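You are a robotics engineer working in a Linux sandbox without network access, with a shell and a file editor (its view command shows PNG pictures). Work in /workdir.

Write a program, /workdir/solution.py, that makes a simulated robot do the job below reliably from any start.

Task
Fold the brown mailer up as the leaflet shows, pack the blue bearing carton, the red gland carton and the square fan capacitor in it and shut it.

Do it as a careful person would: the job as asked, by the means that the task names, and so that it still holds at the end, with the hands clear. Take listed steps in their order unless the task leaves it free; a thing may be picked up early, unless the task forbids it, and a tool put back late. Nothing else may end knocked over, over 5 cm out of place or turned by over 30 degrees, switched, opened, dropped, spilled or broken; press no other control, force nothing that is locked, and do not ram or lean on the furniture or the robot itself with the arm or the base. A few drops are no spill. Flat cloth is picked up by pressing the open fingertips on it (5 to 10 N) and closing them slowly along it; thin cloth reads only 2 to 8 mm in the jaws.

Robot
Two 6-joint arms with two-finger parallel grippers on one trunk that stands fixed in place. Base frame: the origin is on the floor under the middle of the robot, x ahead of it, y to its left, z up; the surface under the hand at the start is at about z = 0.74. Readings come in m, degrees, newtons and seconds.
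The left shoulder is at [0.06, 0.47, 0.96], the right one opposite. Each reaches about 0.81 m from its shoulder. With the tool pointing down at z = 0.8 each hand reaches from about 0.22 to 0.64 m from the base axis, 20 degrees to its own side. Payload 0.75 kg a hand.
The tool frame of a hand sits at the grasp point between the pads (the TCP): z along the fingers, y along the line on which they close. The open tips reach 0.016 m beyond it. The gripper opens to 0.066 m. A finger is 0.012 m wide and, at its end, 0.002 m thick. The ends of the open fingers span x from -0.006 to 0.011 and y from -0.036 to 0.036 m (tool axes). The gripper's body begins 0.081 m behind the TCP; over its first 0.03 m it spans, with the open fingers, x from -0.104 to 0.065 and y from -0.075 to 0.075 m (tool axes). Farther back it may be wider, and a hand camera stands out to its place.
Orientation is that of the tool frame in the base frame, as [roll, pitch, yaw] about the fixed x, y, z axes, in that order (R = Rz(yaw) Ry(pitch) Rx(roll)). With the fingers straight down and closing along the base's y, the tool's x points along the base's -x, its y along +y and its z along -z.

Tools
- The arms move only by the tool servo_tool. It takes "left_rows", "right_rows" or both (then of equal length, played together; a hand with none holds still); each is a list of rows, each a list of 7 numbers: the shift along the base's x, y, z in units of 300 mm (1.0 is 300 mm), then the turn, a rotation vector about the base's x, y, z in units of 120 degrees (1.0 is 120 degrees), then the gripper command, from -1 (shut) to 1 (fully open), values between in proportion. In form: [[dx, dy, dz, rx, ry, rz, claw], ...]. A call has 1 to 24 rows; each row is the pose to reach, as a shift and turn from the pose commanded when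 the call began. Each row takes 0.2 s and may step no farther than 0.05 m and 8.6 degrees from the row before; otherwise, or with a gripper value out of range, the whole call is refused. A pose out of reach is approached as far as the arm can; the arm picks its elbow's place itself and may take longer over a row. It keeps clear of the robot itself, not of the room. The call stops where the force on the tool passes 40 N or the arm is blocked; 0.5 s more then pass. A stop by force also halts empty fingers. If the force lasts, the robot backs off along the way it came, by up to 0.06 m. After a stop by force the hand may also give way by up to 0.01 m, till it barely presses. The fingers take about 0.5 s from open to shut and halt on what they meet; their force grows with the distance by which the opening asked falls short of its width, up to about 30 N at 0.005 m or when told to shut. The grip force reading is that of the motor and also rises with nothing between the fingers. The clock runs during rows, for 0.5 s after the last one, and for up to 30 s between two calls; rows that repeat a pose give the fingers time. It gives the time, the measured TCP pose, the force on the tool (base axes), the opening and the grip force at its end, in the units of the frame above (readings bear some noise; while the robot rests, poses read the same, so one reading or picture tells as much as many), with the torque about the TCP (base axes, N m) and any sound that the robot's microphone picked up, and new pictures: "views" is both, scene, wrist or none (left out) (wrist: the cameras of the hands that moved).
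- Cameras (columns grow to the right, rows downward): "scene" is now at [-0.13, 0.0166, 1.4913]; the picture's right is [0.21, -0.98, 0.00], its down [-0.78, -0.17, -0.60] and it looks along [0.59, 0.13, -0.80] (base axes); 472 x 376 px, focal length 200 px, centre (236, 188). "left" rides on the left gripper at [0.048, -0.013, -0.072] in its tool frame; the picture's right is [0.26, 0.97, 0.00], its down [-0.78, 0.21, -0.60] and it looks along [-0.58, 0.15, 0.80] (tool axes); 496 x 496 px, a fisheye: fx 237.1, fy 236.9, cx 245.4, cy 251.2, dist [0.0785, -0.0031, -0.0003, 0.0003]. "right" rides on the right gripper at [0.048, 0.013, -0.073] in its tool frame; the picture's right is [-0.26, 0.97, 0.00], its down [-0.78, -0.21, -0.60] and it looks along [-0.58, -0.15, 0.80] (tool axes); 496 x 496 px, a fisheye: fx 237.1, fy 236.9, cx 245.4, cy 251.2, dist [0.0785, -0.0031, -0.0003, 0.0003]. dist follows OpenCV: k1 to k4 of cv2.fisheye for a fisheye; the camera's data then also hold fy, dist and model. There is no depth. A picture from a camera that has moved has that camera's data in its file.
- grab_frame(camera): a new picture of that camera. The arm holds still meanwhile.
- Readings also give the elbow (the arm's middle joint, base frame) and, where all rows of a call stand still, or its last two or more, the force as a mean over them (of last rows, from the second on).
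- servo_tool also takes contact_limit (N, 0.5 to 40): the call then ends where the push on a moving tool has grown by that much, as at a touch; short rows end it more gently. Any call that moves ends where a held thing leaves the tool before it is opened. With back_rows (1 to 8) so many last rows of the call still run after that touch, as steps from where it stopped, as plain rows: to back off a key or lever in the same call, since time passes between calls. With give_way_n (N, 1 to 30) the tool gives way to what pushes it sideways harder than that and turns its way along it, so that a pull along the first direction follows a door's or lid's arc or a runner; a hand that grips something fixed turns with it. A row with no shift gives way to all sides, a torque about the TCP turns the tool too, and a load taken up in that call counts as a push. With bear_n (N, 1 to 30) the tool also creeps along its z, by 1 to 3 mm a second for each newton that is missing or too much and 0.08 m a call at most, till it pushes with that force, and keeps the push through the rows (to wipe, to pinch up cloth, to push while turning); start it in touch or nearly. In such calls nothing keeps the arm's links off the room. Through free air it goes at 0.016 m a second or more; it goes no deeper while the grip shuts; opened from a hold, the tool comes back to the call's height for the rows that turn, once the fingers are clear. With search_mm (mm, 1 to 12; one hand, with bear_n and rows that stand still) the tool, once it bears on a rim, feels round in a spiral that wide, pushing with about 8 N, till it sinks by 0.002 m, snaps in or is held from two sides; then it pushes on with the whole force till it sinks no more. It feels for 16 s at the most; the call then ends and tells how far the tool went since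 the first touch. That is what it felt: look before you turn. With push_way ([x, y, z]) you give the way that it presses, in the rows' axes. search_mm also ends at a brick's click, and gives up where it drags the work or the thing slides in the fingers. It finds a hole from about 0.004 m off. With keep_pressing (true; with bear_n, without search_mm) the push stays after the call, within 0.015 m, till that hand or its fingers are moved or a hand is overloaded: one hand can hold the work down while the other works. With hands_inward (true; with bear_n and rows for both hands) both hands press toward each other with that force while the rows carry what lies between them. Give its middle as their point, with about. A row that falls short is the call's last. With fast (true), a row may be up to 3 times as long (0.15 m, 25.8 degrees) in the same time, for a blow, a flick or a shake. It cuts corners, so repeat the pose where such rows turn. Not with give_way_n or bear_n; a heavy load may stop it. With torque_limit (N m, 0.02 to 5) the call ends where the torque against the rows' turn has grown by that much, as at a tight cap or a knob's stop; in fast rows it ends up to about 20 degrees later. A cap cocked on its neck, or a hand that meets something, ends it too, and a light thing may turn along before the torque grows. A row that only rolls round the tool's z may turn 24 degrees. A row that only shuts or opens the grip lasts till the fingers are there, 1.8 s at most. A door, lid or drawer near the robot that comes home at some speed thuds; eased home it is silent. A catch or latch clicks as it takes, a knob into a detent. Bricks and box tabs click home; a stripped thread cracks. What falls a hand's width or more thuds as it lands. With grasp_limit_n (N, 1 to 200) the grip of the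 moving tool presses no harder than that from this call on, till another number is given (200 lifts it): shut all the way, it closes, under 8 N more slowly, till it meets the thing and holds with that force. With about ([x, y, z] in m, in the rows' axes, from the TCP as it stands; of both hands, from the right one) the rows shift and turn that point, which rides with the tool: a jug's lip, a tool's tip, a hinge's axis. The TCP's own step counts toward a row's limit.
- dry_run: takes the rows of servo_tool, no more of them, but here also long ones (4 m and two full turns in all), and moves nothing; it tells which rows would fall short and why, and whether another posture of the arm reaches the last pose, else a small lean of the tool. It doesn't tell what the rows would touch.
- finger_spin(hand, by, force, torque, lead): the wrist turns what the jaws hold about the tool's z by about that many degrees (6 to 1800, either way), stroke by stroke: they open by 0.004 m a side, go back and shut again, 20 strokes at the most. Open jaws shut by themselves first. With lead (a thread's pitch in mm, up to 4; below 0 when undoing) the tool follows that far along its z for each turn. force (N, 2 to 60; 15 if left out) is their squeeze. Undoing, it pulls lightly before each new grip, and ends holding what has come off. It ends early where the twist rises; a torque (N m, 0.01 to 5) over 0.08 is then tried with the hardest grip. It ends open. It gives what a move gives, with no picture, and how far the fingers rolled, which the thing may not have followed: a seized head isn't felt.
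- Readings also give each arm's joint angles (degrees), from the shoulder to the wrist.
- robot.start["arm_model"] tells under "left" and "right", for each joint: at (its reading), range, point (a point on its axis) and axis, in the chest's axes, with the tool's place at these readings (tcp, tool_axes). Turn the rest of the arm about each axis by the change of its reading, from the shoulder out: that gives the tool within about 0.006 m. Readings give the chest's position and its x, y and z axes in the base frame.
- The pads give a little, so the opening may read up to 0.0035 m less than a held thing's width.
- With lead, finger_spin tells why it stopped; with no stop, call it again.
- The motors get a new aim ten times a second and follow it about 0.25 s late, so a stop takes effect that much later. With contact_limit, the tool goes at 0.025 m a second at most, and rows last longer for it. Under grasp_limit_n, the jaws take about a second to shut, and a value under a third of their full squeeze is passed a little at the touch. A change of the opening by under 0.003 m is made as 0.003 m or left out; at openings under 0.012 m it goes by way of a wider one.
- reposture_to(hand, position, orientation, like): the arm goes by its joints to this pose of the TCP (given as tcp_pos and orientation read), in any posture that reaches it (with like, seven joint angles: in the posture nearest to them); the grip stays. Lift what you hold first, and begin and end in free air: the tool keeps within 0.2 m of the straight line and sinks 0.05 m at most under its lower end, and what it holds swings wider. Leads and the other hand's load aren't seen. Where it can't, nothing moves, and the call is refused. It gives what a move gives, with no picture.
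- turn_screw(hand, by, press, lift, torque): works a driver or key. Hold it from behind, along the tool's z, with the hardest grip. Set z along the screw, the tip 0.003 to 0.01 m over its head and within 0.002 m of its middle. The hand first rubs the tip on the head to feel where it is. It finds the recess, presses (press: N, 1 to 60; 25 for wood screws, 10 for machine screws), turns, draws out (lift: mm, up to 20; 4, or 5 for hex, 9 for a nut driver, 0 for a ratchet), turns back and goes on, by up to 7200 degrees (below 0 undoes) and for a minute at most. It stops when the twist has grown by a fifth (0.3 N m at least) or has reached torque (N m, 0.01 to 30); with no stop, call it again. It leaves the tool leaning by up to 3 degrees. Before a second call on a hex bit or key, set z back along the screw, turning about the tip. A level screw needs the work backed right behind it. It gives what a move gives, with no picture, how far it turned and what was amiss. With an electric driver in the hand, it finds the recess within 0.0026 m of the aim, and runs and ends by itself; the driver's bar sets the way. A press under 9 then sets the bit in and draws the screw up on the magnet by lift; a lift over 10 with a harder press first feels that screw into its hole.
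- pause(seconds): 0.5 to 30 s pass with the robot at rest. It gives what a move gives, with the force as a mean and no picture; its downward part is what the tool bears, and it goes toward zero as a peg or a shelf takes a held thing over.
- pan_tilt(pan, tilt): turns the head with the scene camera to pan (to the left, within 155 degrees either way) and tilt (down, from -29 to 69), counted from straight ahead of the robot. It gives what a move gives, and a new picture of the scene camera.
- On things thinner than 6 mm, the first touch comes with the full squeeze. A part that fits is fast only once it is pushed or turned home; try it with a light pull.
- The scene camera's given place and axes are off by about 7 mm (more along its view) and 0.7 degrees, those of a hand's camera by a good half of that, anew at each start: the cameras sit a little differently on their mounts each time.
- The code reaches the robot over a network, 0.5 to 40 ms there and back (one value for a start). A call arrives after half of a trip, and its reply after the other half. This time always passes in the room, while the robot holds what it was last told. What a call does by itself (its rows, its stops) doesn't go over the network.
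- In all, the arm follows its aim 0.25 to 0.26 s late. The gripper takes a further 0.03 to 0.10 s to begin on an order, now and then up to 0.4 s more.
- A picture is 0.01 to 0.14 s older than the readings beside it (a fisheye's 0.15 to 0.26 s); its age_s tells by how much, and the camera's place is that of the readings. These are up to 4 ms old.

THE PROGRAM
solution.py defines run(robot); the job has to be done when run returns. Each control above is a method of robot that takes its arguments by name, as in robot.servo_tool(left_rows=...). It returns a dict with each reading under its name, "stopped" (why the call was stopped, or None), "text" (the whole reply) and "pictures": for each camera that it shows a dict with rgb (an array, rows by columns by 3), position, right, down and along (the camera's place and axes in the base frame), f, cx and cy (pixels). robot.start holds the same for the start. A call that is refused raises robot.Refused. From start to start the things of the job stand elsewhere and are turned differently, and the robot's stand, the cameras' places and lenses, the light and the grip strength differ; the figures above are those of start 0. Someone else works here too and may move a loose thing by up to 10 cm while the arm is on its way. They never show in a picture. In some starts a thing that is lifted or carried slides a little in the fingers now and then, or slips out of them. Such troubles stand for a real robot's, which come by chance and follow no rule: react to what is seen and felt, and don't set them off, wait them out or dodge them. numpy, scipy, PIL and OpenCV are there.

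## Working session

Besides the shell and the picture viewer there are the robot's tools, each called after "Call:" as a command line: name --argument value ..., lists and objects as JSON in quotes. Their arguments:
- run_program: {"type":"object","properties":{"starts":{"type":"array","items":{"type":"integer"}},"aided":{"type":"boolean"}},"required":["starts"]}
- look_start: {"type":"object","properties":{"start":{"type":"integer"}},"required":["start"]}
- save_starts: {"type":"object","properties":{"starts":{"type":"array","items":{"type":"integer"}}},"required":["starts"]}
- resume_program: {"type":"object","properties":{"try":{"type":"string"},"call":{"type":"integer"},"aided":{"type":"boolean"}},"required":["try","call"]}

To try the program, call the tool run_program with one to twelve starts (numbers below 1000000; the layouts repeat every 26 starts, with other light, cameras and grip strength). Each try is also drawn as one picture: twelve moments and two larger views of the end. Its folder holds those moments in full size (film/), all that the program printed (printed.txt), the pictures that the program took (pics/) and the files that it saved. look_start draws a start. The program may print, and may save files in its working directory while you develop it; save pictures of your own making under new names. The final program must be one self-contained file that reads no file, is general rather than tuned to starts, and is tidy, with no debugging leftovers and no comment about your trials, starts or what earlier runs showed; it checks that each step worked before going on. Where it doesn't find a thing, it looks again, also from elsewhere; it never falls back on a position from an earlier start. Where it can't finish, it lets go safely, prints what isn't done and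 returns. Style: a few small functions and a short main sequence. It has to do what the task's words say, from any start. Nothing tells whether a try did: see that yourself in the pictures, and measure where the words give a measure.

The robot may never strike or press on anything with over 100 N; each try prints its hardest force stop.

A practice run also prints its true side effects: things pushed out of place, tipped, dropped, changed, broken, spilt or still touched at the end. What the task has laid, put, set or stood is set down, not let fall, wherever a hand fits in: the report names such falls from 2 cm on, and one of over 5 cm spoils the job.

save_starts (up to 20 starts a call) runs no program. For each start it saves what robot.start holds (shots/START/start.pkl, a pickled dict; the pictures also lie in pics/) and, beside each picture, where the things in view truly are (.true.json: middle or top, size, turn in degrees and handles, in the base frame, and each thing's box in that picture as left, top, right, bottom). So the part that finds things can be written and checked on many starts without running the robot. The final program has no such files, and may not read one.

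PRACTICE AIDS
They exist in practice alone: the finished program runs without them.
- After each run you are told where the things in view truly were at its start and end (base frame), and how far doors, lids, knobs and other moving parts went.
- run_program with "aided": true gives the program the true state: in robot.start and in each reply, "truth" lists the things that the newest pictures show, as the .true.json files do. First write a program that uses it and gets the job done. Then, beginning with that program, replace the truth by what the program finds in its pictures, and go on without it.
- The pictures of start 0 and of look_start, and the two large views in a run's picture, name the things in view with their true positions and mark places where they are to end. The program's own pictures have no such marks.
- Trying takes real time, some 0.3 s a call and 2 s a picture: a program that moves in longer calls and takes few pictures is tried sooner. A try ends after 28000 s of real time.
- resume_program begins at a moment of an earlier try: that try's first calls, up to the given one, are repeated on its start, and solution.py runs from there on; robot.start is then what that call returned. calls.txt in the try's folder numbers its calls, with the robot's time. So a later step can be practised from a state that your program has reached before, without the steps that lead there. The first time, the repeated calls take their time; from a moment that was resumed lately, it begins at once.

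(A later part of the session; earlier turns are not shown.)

```bash
cd /workdir && cat lib.py
```

```text
import re

import cv2
import numpy as np
from scipy.optimize import least_squares
from scipy.spatial.transform import Rotation

def say(*a): print(*[round(float(x),1) if isinstance(x,(float,np.floating)) else x for x in a])
inv = np.linalg.inv
norm = np.linalg.norm
HANDS = ('left', 'right')
SIDE = {'left': 1, 'right': -1}
TABLE = 740.0
CARD = 3.0
TABLE_COLOUR = (97, 119, 105)

# ---------------------------------------------------------------- rigid motions (mm, degrees)

def turn(vector):
    return cv2.Rodrigues(np.radians(np.asarray(vector, float)))[0]

def turn_of(R):
    return Rotation.from_matrix(R[:3, :3]).as_rotvec(degrees=True)

def pose(R=np.eye(3), p=(0, 0, 0)):
    T = np.eye(4)
    T[:3, :3], T[:3, 3] = R, p
    return T

def nudge(x):
    return pose(turn(x[:3]), x[3:])

def about(point, vector):
    R = turn(vector)
    return pose(R, point - R @ point)

def apply(T, points):
    return np.asarray(points, float) @ T[:3, :3].T + T[:3, 3]

def unit(v):
    v = np.asarray(v, float)
    return v / (norm(v, axis=-1, keepdims=True) + 1e-12)

def planar(x, y, yaw):
    return pose(turn([0, 0, yaw]), [x, y, TABLE])

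def yaw_of(T):
    return np.degrees(np.arctan2(T[1, 0], T[0, 0]))

def apart(A, B):
    return norm((A - B)[:3, 3]) + norm(turn_of(A @ inv(B))) * 1.5

def blend(A, B, s, point=np.zeros(3)):
    R = turn(turn_of(B[:3, :3] @ A[:3, :3].T) * s) @ A[:3, :3]
    return pose(R, (1 - s) * apply(A, point) + s * apply(B, point) - R @ point)

# ---------------------------------------------------------------- cameras

def project(pic, P):
    if 'dist' not in pic:
        return P[..., :2] / np.maximum(P[..., 2:], 1) * pic['f'] + [pic['cx'], pic['cy']]
    r = np.hypot(P[..., 0], P[..., 1]) + 1e-9
    t = np.arctan2(r, P[..., 2])
    bent = t * np.polyval([*pic['dist'][::-1], 1], t * t)
    return P[..., :2] * (bent / r)[..., None] * [pic['f'], pic['fy']] + [pic['cx'], pic['cy']]

def stated_camera(pic):
    R = Rotation.from_matrix(np.array([pic['right'], pic['down'], pic['along']]).T).as_matrix()
    return pose(R, np.array(pic['position']) * 1000)

def sample(image, px, outside=0):
    px = px.astype(np.float32)
    return cv2.remap(image, px[..., 0], px[..., 1], cv2.INTER_LINEAR, borderValue=outside)

def edge_normals(pic, T, P, tangent, outward):
    at = project(pic, apply(T, P))
    n = unit(project(pic, apply(T, P + tangent)) - at)[:, ::-1] * [1, -1]
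    return at, n * np.sign(((project(pic, apply(T, P + outward)) - at) * n).sum(1))[:, None]

def find_steps(image, at, n, reach, gate=None):
    """Where the image falls most steeply along each normal: the places and the heights of the steps."""
    o = np.arange(-reach - 1.5, reach + 1.51, .25)
    line = at[:, None] + o[:, None] * n[:, None]
    s = sample(image, line)
    fall = s[:, :-8] - s[:, 8:]
    if gate is not None:
        fall = fall * gate(line[:, :-8], line[:, 8:])
    i, k = fall[:, 2:-2].argmax(1) + 2, np.arange(len(at))
    a, b, c = fall[k, i - 2], fall[k, i], fall[k, i + 2]
    off = o[i + 4] + np.clip(.25 * (a - c) / (a - 2 * b + c - 1e-6), -.5, .5)
    return at + off[:, None] * n, np.where(abs(off) < reach - .1, b, 0)

# ---------------------------------------------------------------- the mailer

def both_v(half):
    return half + [(u, -v) for u, v in half[::-1]]

def both_u(half):
    return half + [(-u, v) for u, v in half[::-1]]

def blank():
    """Each panel: parent, a point of its crease, the crease's axis, outline (u to the lid, v to the left)."""
    ear = [(59.5, 95), (59.5, 143), (64, 147.3), (101.5, 147.3), (115.5, 123), (118, 95)]
    wing = [(122.5, 87), (123.5, 97), (128, 107), (139.5, 120), (153, 131), (169, 141), (204, 141), (223, 87)]
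    panels = {
        'base': (None, None, None, both_v([(56.5, 98.2), (-56.5, 98.2)])),
        'back': ('base', (56.5, 0), (0, -1), both_v([(56.5, 95), (119.5, 95)])),
        'front': ('base', (-56.5, 0), (0, 1), both_v([(-56.5, 95), (-119.5, 95), (-119.5, 10), (-112.5, 7)])),
        'lid': ('back', (119.5, 0), (0, -1), both_v([(119.5, 87.3), (229.5, 87.3)])),
        'tuck': ('lid', (229.5, 0), (0, -1), both_v([(229.5, 82.7), (268, 82.8), (277, 79.8), (283.3, 73), (286.3, 62)]))}
    for hand, s in SIDE.items():
        for name, parent, v, outline in (
                ('back ear', 'back', 95, ear), ('front ear', 'front', 95, [(-u, v) for u, v in ear]),
                ('wing', 'lid', 87, wing), ('outer', 'base', 98.2, both_u([(58, 98.2), (58, 161.3)])),
                ('top', hand + ' outer', 161.3, both_u([(54.2, 161.3), (54, 168.2)])),
                ('inner', hand + ' top', 168.2, both_u([(54, 168.2), (50.7, 229.7)]))):
            panels[hand + ' ' + name] = (parent, (0, s * v), (s, 0), [(u, s * v) for u, v in outline])
    return panels

PANELS = blank()
OUTLINES = {name: np.array(p[3], np.float32) for name, p in PANELS.items()}

def panel_frames(angles):
    frames = {'base': np.eye(4)}
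    for name, (parent, point, axis, _) in list(PANELS.items())[1:]:
        frames[name] = frames[parent] @ about(np.r_[point, CARD / 2], np.r_[axis, 0] * angles.get(name, 0))
    return frames

def within(outline, p):
    return cv2.pointPolygonTest(outline, (float(p[0]), float(p[1])), False) >= 0

def rim(name, step=4):
    """Points along a panel's outline with their outward normals."""
    q, out = OUTLINES[name], []
    for a, b in zip(q, np.roll(q, -1, 0)):
        n, count = unit([b[1] - a[1], a[0] - b[0]]), int(norm(b - a) / step)
        n *= -1 if within(q, (a + b) / 2 + n * .3) else 1
        out += [[*(a + (b - a) * (k + .5) / count), CARD, *n, 0] for k in range(count)]
    return np.array(out)

FLAT_RIM = np.array([r for name in PANELS for r in rim(name)
                     if not any(within(q, r[:2] + r[3:5] * d) for q in OUTLINES.values() for d in (1, 3, 6))])

def balanced(rgb):
    """The picture with its warmth and brightness set by the table's top."""
    r, g, b = np.log(cv2.GaussianBlur(rgb.astype(np.float32), (0, 0), 2) + 4).transpose(2, 0, 1)
    top = (g - (r + b) / 2 > .07) & (g - r > .04) & (g > 4)
    gain = np.log(TABLE_COLOUR / np.median(rgb[top], 0)) if top.sum() > 500 else np.zeros(3)
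    return (rgb * np.exp([gain[0], (gain[0] + gain[2]) / 2, gain[2]])).astype(np.float32)

def colours(rgb):
    """How much each pixel looks like the green top, like card, white, blue, red or black: each from 0 to 1."""
    r, g, b = np.log(cv2.GaussianBlur(rgb, (0, 0), .8) + 4).transpose(2, 0, 1)
    over = lambda value, least, span=.08: np.clip((value - least) / span, 0, 1)
    out = {'blue': over(b - np.maximum(g, r), .12), 'red': over(r - g, .3) * over(b - g, -.22), 'white': over(np.minimum(r, b), 4.9, .2)}
    out['card'] = over(r - b, .2) * (1 - out['red']) * (r > g)
    out['green'] = over(g - r, .04) * (1 - out['blue'])
    out['white'] *= (1 - out['card']) * (1 - out['green'])
    tint, top = g - (r + b) / 2, out['green'] > .5
    out['grey'] = over(np.median(np.r_[tint[top], .15]) - tint, .075, .05) * (1 - out['card']) * (1 - out['red']) * (1 - out['blue'])
    out['black'] = out['grey'] * over(np.median(np.r_[g[top], 4.7]) - g, .15, .15)
    return out

def card_shade(rgb):
    """+1 where a picture shows card, -1 where it shows the green top or anything pale, 0 where it can't tell."""
    seen = colours(rgb)
    return seen['card'] - seen['green'] - seen['white']

def top_view(pic, camera, centre, size, step, z=TABLE + CARD):
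    X, Y = np.meshgrid(*(middle + np.arange(-half, half + step / 2, step) for middle, half in zip(centre, np.broadcast_to(size, 2))), indexing='ij')
    P = np.stack([X, Y, np.full_like(X, z)], -1)
    return sample(pic['rgb'].astype(np.float32), project(pic, apply(inv(camera), P)), TABLE_COLOUR), P

def search(view, faces, shade, centre, size, yaws, step, rim=20, barred=lambda P: 0):
    """Where on the table a body's shadow, cast from the camera, best covers the pixels that `shade` rates high; and how well."""
    eye = view[1][:3, 3]
    cast = lambda P: (eye + (P - eye) * (eye[2] - TABLE) / (eye[2] - P[:, 2:]))[:, :2] - centre
    shadows = {yaw: [cast(apply(planar(*centre, yaw), face)) / step for face in faces] for yaw in yaws}
    half = int(max(abs(q).max() for shadow in shadows.values() for q in shadow) + 2 * rim / step)
    rgb, P = top_view(*view, centre, (half + np.floor_divide(size, step)) * step, step, TABLE)
    rating, best = shade(rgb).astype(np.float32), (None, -np.inf)
    for yaw, shadow in shadows.items():
        shape = np.zeros((2 * half + 1,) * 2, np.float32)
        for q in shadow:
            cv2.fillPoly(shape, [np.round((q[:, ::-1] + half) * 16).astype(np.int32)], 1, shift=4)
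        shape -= cv2.GaussianBlur(shape, (0, 0), rim / step)
        score = cv2.matchTemplate(rating, shape, cv2.TM_CCORR) / abs(shape).sum() - barred(P[half:-half, half:-half])
        i, j = np.unravel_index(score.argmax(), score.shape)
        if score[i, j] > best[1]:
            best = planar(*P[i + half, j + half, :2], yaw), float(score[i, j])
    return best

def search_mailer(view, angles, centre, size, yaws):
    frames = panel_frames(angles)
    return search(view, [apply(frames[name], np.c_[q, np.full(len(q), CARD)]) for name, q in OUTLINES.items()], card_shade, centre, size, yaws, 4)

ITEMS = {'square fan capacitor': ('black', 47, 30, 17), 'blue bearing carton': ('blue', 46, 46, 16), 'red gland carton': ('red', 42, 42, 18)}

def search_item(view, name, centre, size, step, **options):
    colour, length, width, height = ITEMS[name]
    def shade(rgb):
        seen = colours(rgb)
        near = lambda mask: cv2.dilate(cv2.blur(mask, (int(4 / step),) * 2), np.ones((int(40 / step) | 1,) * 2))
        if step == 1:
            seen['black'] = seen['grey'] * (1 - seen['white'])
        own = (seen['grey'] + seen['red'] + seen['blue']) * near(seen[colour])
        if colour == 'black':
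            own *= 1 - near(seen['red'] + seen['blue'])
        return own - (1 - own) * (1 - .7 * seen['white'])
    foot = np.array([[1, 1, 0], [-1, 1, 0], [-1, -1, 0], [1, -1, 0]]) * [length / 2, width / 2, 0]
    top = foot + [0, 0, height]
    faces = [top] + [np.array([foot[k - 1], foot[k], top[k], top[k - 1]]) for k in range(4)]
    return search(view, faces, shade, centre, size, np.arange(0, 90 if length == width else 180, 2.5 * step), step, 8, **options)

def free_depth(view):
    """How far back the table is free in the middle, up to the leaflet's foot."""
    rgb, P = top_view(*view, (700, 0), (160, 240), 4, TABLE)
    white = cv2.morphologyEx((colours(rgb)['white'] > .5).astype(np.uint8), cv2.MORPH_OPEN, np.ones((2, 15)))
    return P[(white > 0) & (abs(P[..., 1]) < 150), 0].min(initial=850)

def fit_flat(pic, T, reaches=(12, 6, 3, 2), spread=(4, 20)):
    """The flat blank in the camera's frame, from a guess T; with the fit's information matrix and its points."""
    rgb, guess = pic['rgb'].astype(np.float32), T
    red = cv2.GaussianBlur(rgb[..., 0] - .5 * rgb[..., 1], (0, 0), .6)
    lit = cv2.erode((cv2.GaussianBlur(rgb.max(2), (0, 0), 1) > 66).astype(np.float32), np.ones((3, 3)))
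    N = FLAT_RIM[:, 3:]
    for reach in reaches:
        P = FLAT_RIM[:, :3].copy()
        P[((inv(T)[:3, 3] - P) * N).sum(1) > 0, 2] = 0
        at, n = edge_normals(pic, T, P, np.cross(N, [0, 0, 1]), N)
        seen, height = find_steps(red, at, n, reach)
        ok = (height > 12) & (sample(lit, (seen + n * 3)[None])[0] > .9)
        def misfit(x):
            U = nudge(x) @ T
            off = U @ inv(guess)
            return np.r_[((project(pic, apply(U, P[ok])) - seen[ok]) * n[ok]).sum(1),
                         turn_of(off) / spread[0] * .3, off[:3, 3] / spread[1] * .3]
        fit = least_squares(misfit, np.zeros(6), loss='cauchy', f_scale=max(.4, reach / 5), diff_step=None)
        T = nudge(fit.x) @ T
    return T, fit.jac.T @ fit.jac, int((abs(fit.fun[:-6]) < .6).sum())

RIMS = {name: rim(name, 3) for name in PANELS}

def cover(pic, T, frames):
    """The pixels that the mailer covers, with its base at T in the camera's frame."""
    mask = np.zeros(pic['rgb'].shape[:2], np.float32)
    for name, points in RIMS.items():
        for z in (0, CARD):
            P = apply(T @ frames[name], points[:, :3] * [1, 1, z / CARD])
            P = P[P[:, 2] > .2 * norm(P, axis=1)]
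            if len(P) > 2:
                cv2.fillPoly(mask, [np.round(project(pic, P) * 16).astype(np.int32)], 1, shift=4)
    return mask

def outline_matches(pic, T, frames, reach):
    """Points of each panel on the mailer's outline, and where the picture shows that outline."""
    rgb, mask, out = pic['rgb'].astype(np.float32), cover(pic, T, frames), {}
    warmth, card = cv2.GaussianBlur(rgb[..., 0] - rgb[..., 2], (0, 0), .6), colours(rgb)['card']
    leaves_card = lambda a, b: (sample(card, a + (a - b) * .4) > .5) * (sample(card, b + (b - a) * .7) < .5)
    lit = cv2.erode((cv2.GaussianBlur(rgb.max(2), (0, 0), 1) > 60).astype(np.float32), np.ones((3, 3)))
    for name, points in RIMS.items():
        U, P, N = T @ frames[name], points[:, :3].copy(), points[:, 3:]
        eye = inv(U)[:3, 3]
        P[(((eye - P) * N).sum(1) > 0) == (eye[2] > 0), 2] = 0
        at, n = edge_normals(pic, U, P, np.cross(N, [0, 0, 1]), N)
        seen, height = find_steps(warmth, at, n, reach, leaves_card)
        free = sample(mask, at[:, None] + n[:, None] * np.array([2, 3.5, 5])[:, None]).max(1) == 0
        ok = free & (height > 12) & (sample(lit, (seen + n * 3)[None])[0] > .9) & (apply(U, P)[:, 2] > 10)
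        out[name] = P[ok], seen[ok], n[ok]
    return out

def fit_mailer(views, box, angles, free, reaches=(12, 6, 3, 2), doubt=10):
    """The mailer's place on the table and the angles of the creases named in `free`, from its outline in the views."""
    def state(x):
        return box @ nudge([0, 0, x[2], x[0], x[1], 0]), {**angles, **{name: angles.get(name, 0) + a for name, a in zip(free, x[3:])}}
    def bases(x):
        return [nudge(np.r_[slip, 0, 0, 0]) @ inv(camera) @ state(x)[0] for (_, camera), slip in zip(views, x[3 + len(free):].reshape(-1, 3))]
    def misfit(x):
        frames = panel_frames(state(x)[1])
        return np.concatenate([((project(pic, apply(T @ frames[name], P)) - seen) * n).sum(1) for (pic, _), T, found in zip(views, bases(x), matches)
                               for name, (P, seen, n) in found.items() if len(P)] + [np.zeros(0)])
    spread = np.r_[doubt, doubt, doubt / 2, np.full(len(free), 15), np.full(3 * len(views), .04)]
    x = np.zeros(len(spread))
    for reach in reaches:
        matches = [outline_matches(pic, T, panel_frames(state(x)[1]), reach) for (pic, _), T in zip(views, bases(x))]
        scale = max(.5, reach / 4)
        x = least_squares(lambda x: np.r_[np.arctan(misfit(x) / scale) * scale, x / spread * .5], x, x_scale=spread, max_nfev=8).x
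    return *state(x), int((abs(misfit(x)) < 1).sum())

def search_angle(views, box, angles, name, choices):
    """The angle of one crease at which the mailer best covers the card that the views show."""
< truncated lines 292-360 >
... np.clip(q[5], *self.limits[5] + [spare, -spare])]

    def solve(self, X):
        """Joint angles for a pose with the wrist as it is now and its roll within range, and whether they reach the pose with ease."""
        q = self.q + self.offsets
        for s in (.5, 1):
            q = self.inverse(blend(self.pose, X, s), q, -720)
        q[5] = (q[5] + 180) % 360 - 180
        spare = np.minimum(q - self.limits[:, 0], self.limits[:, 1] - q)
        return q, norm((self.forward(q) - X)[:3, 3]) < .5 and (spare > [5, 5, 20, 5, 5, 15]).all() and abs(q[4]) > 12

    def read(self, reply):
        R = Rotation.from_euler('xyz', reply[self.name + '_orientation'], degrees=True).as_matrix()
        self.reading = pose(R, np.array(reply[self.name + '_tcp_pos']) * 1000)
        self.q = self.inverse(self.reading, np.array(reply[self.name + '_joint angles'])[JOINTS])
        self.width = reply[self.name + '_width'] * 1000

    @property
    def pose(self):
        return self.forward(self.q + self.offsets)

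    @property
    def target(self):
        return self.forward(self.aim + self.offsets)

    def fit_mount(self, shots):
        """Find how the camera sits on the hand from the fingers' outline in its pictures."""
        x = np.zeros(6)
        for reach in (16, 8, 4, 2):
            found = []
            for pic, width in shots:
                green = cv2.GaussianBlur(pic['rgb'][..., 1].astype(np.float32), (0, 0), .6)
                P, tangent, outward = finger_edges(width)
                at, n = edge_normals(pic, inv(self.mount @ nudge(x)), P, tangent, outward)
                seen, height = find_steps(-green, at, n, reach, lambda a, b: sample(green, a) < 85)
                found.append((pic, P[height > 15], seen[height > 15], n[height > 15]))
            def misfit(x):
                T = inv(self.mount @ nudge(x))
                return np.concatenate([((project(pic, apply(T, P)) - seen) * n).sum(1) for pic, P, seen, n in found] + [x / [1, 1, 1, 6, 6, 12]])
            x = least_squares(misfit, x, loss='cauchy', f_scale=max(.4, reach / 5)).x
        self.mount = self.mount @ nudge(x)
        return x

def tool(at, along, across, point=TIP):
    """The hand's pose with its `point` at `at`, the fingers pointing `along` and closing `across`."""
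    z = unit(along)
    y = unit(across - z * (z @ across))
    R = np.array([np.cross(y, z), y, z]).T
    return pose(R, at - R @ point)

def hand_at(at, yaw, lean=0, roll=0, point=TIP):
    """Fingers down, leaning by `lean` toward the heading `yaw`, and rolled about themselves."""
    R = turn([0, 0, yaw]) @ turn([0, -lean, 0]) @ np.diag([-1., 1, -1]) @ turn([0, 0, roll])
    return pose(R, at - R @ point)

class Cell:
    squeeze, carrying, clicks = 200, False, 0

    def __init__(self, robot):
        self.robot, self.reply = robot, robot.start
        self.arms = {name: Arm(name, robot.start) for name in HANDS}
        self.box, self.scene_fix, self.angles, self.items = None, np.eye(4), {}, {}

    def take(self, reply):
        self.reply = reply
        self.clicks += ''.join(re.findall('heard:.*', reply['text'])).count('click')
        for arm in self.arms.values():
            arm.read(reply)

    def jump(self, name, X, flip=False):
        """Go to a pose by the joints, if asked with the wrist turned over."""
        arm = self.arms[name]
        q = arm.inverse(X, arm.q + arm.offsets)
        if flip:
            q = np.r_[q[:3], q[3] % 360 - 180, -q[4], q[5] % 360 - 180]
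        arm.aim = arm.inverse(X, q) - arm.offsets
        self.order(arm, arm.forward(arm.aim + arm.bias), arm.aim)

    def order(self, arm, command, like):
        """Command a pose outright, where rows only give shifts from the last command."""
        arm.command, angles = command, Rotation.from_matrix(command[:3, :3]).as_euler('xyz', degrees=True)
        self.take(self.robot.reposture_to(hand=arm.name, position=list(command[:3, 3] / 1000), orientation=list(angles), like=list(np.insert(like, 2, 0))))

    def move(self, speed=150, hold=2, **paths):
        """Lead the fingertips through poses; a pose may come paired with the opening to reach there."""
        paths = {name: [p if isinstance(p, tuple) else (p, None) for p in (path if isinstance(path, list) else [path])] for name, path in paths.items()}
        last = {name: (self.arms[name].target, self.arms[name].grip) for name in paths}
        steps = {name: [] for name in paths}
        for k in range(max(map(len, paths.values()))):
            legs = {}
            for name, path in paths.items():
                X, grip = path[min(k, len(path) - 1)]
                legs[name] = last[name], (last[name][0] if X is None else X, last[name][1] if grip is None else grip)
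                last[name] = legs[name][1]
            count = int(max(max(norm(apply(A, TIP) - apply(B, TIP)) / speed / .2, norm(turn_of(B @ inv(A))) / 5.5, abs(g - h) / 25) for (A, g), (B, h) in legs.values()) + .999) or 1
            for name, ((A, g), (B, h)) in legs.items():
                steps[name] += [(blend(A, B, s, TIP), g + s * (h - g)) for s in np.arange(1, count + 1) / count]
        return self.play({name: self.commands(self.arms[name], s, hold) for name, s in steps.items()})

    def commands(self, arm, steps, hold):
        """Poses to command so that the joints, which trail by their friction, pass through the steps."""
        out = []
        for X, grip in steps + steps[-1:] * hold:
            q = arm.inverse(X, arm.aim + arm.offsets, 8) - arm.offsets
            arm.trail = np.clip(arm.trail + (q - arm.aim) * 10, -1, 1)
            arm.aim, arm.grip = q, grip
            arm.borne = arm.borne + np.clip(arm.load - arm.borne, -3, 3)
            T, J = arm.forward(q, True)
            strain = (J[:3].T @ np.cross(T[:3, :3] @ arm.contact, arm.borne) + np.degrees(J[3:]).T @ arm.borne) / 1000 / STIFFNESS
            out.append((arm.forward(q + arm.trail * DEAD_BAND + arm.bias + strain), grip))
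        return out

    def subdivide(self, commands):
        out = {name: [(self.arms[name].command, None)] for name in commands}
        for row in zip(*commands.values()):
            legs = [(poses, poses[-1][0], X, grip) for poses, (X, grip) in zip(out.values(), row)]
            count = int(max(max(norm((B - A)[:3, 3]) / 48, norm(turn_of(B @ inv(A))) / 8.3) for _, A, B, _ in legs)) + 1
            for poses, A, B, grip in legs:
                poses += [(blend(A, B, (k + 1) / count), grip) for k in range(count)]
        return {name: poses[1:] for name, poses in out.items()}

    def play(self, commands):
        """Send the commands as rows; False if they were cut short."""
        for _ in range(40):
            commands, rows = self.subdivide(commands), {}
            for name, todo in commands.items():
                last = self.arms[name].command
                rows[name + '_rows'] = [[*(X[:3, 3] - last[:3, 3]) / 300, *turn_of(X @ inv(last)) / 120, float(np.clip(grip / OPEN * 2 - 1, -1, 1))] for X, grip in todo[:24]]
            self.take(self.robot.servo_tool(**rows, grasp_limit_n=self.squeeze))
            cut = self.reply['stopped'] or 'out of reach' in self.reply['text']
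            slip = None if self.carrying else re.search(r'row (\d+).*held thing left', self.reply['text'])
            for name, todo in commands.items():
                arm = self.arms[name]
                if slip:
                    self.order(arm, todo[int(slip[1]) - 1][0], arm.q)
                elif cut:
                    arm.aim = arm.q
                    self.order(arm, arm.forward(arm.q + arm.bias), arm.q)
                else:
                    arm.command = todo[:24][-1][0]
            if cut and not slip:
                return False
            commands = {name: todo[int(slip[1]) - 1 if slip else 24:] for name, todo in commands.items()}
            if not any(commands.values()):
                return True
        return False

    def swing(self, name, X, grip=None):
        """Go straight to a pose, turning the hand the way round that the wrist allows."""
        arm = self.arms[name]
        start, q = arm.target, arm.solve(X)[0]
        path = [(arm.forward(q * s + (1 - s) * (arm.aim + arm.offsets))[:3, :3], apply(blend(start, X, s, TIP), TIP)) for s in (.25, .5, .75)]
        return self.go(**{name: [(pose(R, p - R @ TIP), grip) for R, p in path] + [X]})

    def go(self, speed=150, within=1.5, **paths):
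        """Move through free air, and make up for what the soft joints fall short."""
        done = self.move(speed, **paths)
        goals = {name: self.arms[name].target for name in paths}
        for _ in range(3):
            for name in goals if done else ():
                arm = self.arms[name]
                arm.bias = np.clip(arm.bias + np.clip(arm.aim - arm.q, -1, 1) * .8 * (abs(arm.trail) > .9), -3, 3)
            goals = {name: X for name, X in goals.items() if norm(apply(X, TIP) - apply(self.arms[name].pose, TIP)) > within}
            if not done or not goals:
                break
            for name in goals:
                self.arms[name].aim = self.arms[name].q
            done = self.move(**goals)
        return done

    def push(self, name, path, speed=40, most=10, within=1.5):
        """Lead a hand through poses and openings against a light spring, aiming beyond each by what it falls short."""
        extra = np.zeros(3)
        for X, grip in path:
            for _ in range(3):
                self.move(speed, **{name: (pose(p=extra) @ X, grip)})
                short = apply(X, TIP) - apply(self.arms[name].pose, TIP)
                extra = np.clip(extra + short * .8, -most, most)
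                if norm(short) < within:
                    break
            say('push', short, extra)

    def view(self, name):
        """A new picture, with its camera's pose."""
        pic = self.robot.grab_frame(camera=name)['pictures'][name]
        camera = stated_camera(pic) @ self.scene_fix if name == 'scene' else self.arms[name].pose @ self.arms[name].mount
        return {**pic, 'rgb': balanced(pic['rgb'])}, camera

    def bare_view(self, name):
        """A new view with the hands painted over in the table's colour."""
        pic, camera = self.view(name)
        if name != 'scene':
            cv2.circle(pic['rgb'], (int(pic['cx']), int(pic['cy'])), 330, TABLE_COLOUR, 140)
            pic['rgb'][-70:] = TABLE_COLOUR
        for arm in self.arms.values():
            fingers = [(np.linspace(*ends, 9).reshape(-1, 3) + [0, arm.width / 2, 0]) * [1, s, 1] for s in (1, -1) for ends in (FINGER[:2], FINGER[2:])]
            for part in fingers + [np.vstack([BODY, BODY - [0, 0, 60]])] * (arm.name != name):
                P = apply(inv(camera) @ arm.pose, part)
                P = P[P[:, 2] > .1 * norm(P, axis=1)]
                if len(P):
                    hull = cv2.convexHull(project(pic, P).astype(np.int32))
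                    cv2.polylines(cv2.fillConvexPoly(pic['rgb'], hull, TABLE_COLOUR), [hull], True, TABLE_COLOUR, 10)
        return pic, camera

    def look(self, hands=(), free=(), search={}):
        """Bring the mailer's place, and the creases named, up to date; tells how far the mailer was from where it was thought to be."""
        before, scene, views = self.box, self.view('scene'), [self.view(name) for name in hands]
        (_, here), (there, elsewhere) = (search_mailer(scene, self.angles, self.box[:2, 3], size, yaw_of(self.box) + yaws)
                                         for size, yaws in ((12, np.arange(-3, 4, 3)), (140, np.arange(-32, 33, 4))))
        box = fit_mailer([scene], there if elsewhere > here + .04 else self.box, self.angles, free, (4, 3, 2))[0]
        if apart(box, self.box) > 5:
            self.box = box
        for name, choices in search.items():
            self.angles[name] = search_angle(views + [scene], self.box, self.angles, name, choices)
        free = [*free, *search]
        while hands:
            box, angles, self.count = fit_mailer(views, self.box, self.angles, free)
            steady = [name for name in free if abs(angles[name] - self.angles.get(name, 0)) < 18]
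            if steady == free:
                self.box, self.angles = box, angles
                break
            say('wild', {name: round(angles[name]) for name in free})
            free = steady
        return apart(before, self.box)

    def survey(self):
        """Look at the flat blank from several stations and fit the joints' zero errors to what is seen."""
        middle, sightings = np.array([np.clip(self.box[0, 3], 320, 360), self.box[1, 3] / 3, TABLE]), []
        for k, (at, yaw, lean, roll) in enumerate(STATIONS):
            self.go(within=30, **{name: (hand_at(middle + np.multiply(at, [1, s, 1]), s * yaw, lean, s * roll), OPEN) for name, s in SIDE.items()})
            for name, arm in self.arms.items():
                pic, camera = self.view(name)
                if k == 0:
                    arm.fit_mount([(pic, arm.width)])
                    camera = arm.pose @ arm.mount
                guess, _ = search_mailer((pic, camera), {}, self.box[:2, 3], 60, yaw_of(self.box) + np.arange(-10, 11, 2))
                T, information, count = fit_flat(pic, inv(camera) @ guess)
                if count > 60:
                    sightings.append((name, arm.q, T, information))
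        return self.adjust(sightings)

    def align_scene(self):
        """Fit the scene camera's mounting to the flat blank, whose place the hands have measured."""
        pic, camera = self.view('scene')
        T = fit_flat(pic, inv(camera) @ self.box, (9, 5, 3, 2), (1.5, 4))[0]
        self.scene_fix = self.scene_fix @ inv(camera) @ self.box @ inv(T)

    def adjust(self, sightings):
        """Fit the joints' zero errors and the blank's place to the sightings, leaving out those that don't agree."""
        x = np.r_[self.arms['left'].offsets, self.arms['right'].offsets, self.box[:2, 3], yaw_of(self.box)]
        slack = np.diag(np.square([.12, .12, .12, .6, .6, .6]))
        def misfit(x):
            out = [x[:12] / np.tile([1, 1, 1, 2, 2, 4], 2)]
            for name, q, T, information in sightings:
                arm = self.arms[name]
                off = inv(arm.forward(q + (x[:6] if name == 'left' else x[6:12])) @ arm.mount) @ planar(*x[12:]) @ inv(T)
                out.append(np.linalg.cholesky(inv(inv(information) * .3 + slack)).T @ np.r_[turn_of(off), off[:3, 3]])
            return np.concatenate(out)
        while all(sum(sighting[0] == name for sighting in sightings) >= 4 for name in HANDS):
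            fit = least_squares(misfit, x, loss='soft_l1', f_scale=2)
            x, errors = fit.x, norm(fit.fun[12:].reshape(-1, 6), axis=1)
            say('adjust', x, errors)
            if errors.max() < 5:
                self.arms['left'].offsets, self.arms['right'].offsets, self.box = x[:6], x[6:12], planar(*x[12:])
                return True
            del sightings[errors.argmax()]
        return False
```

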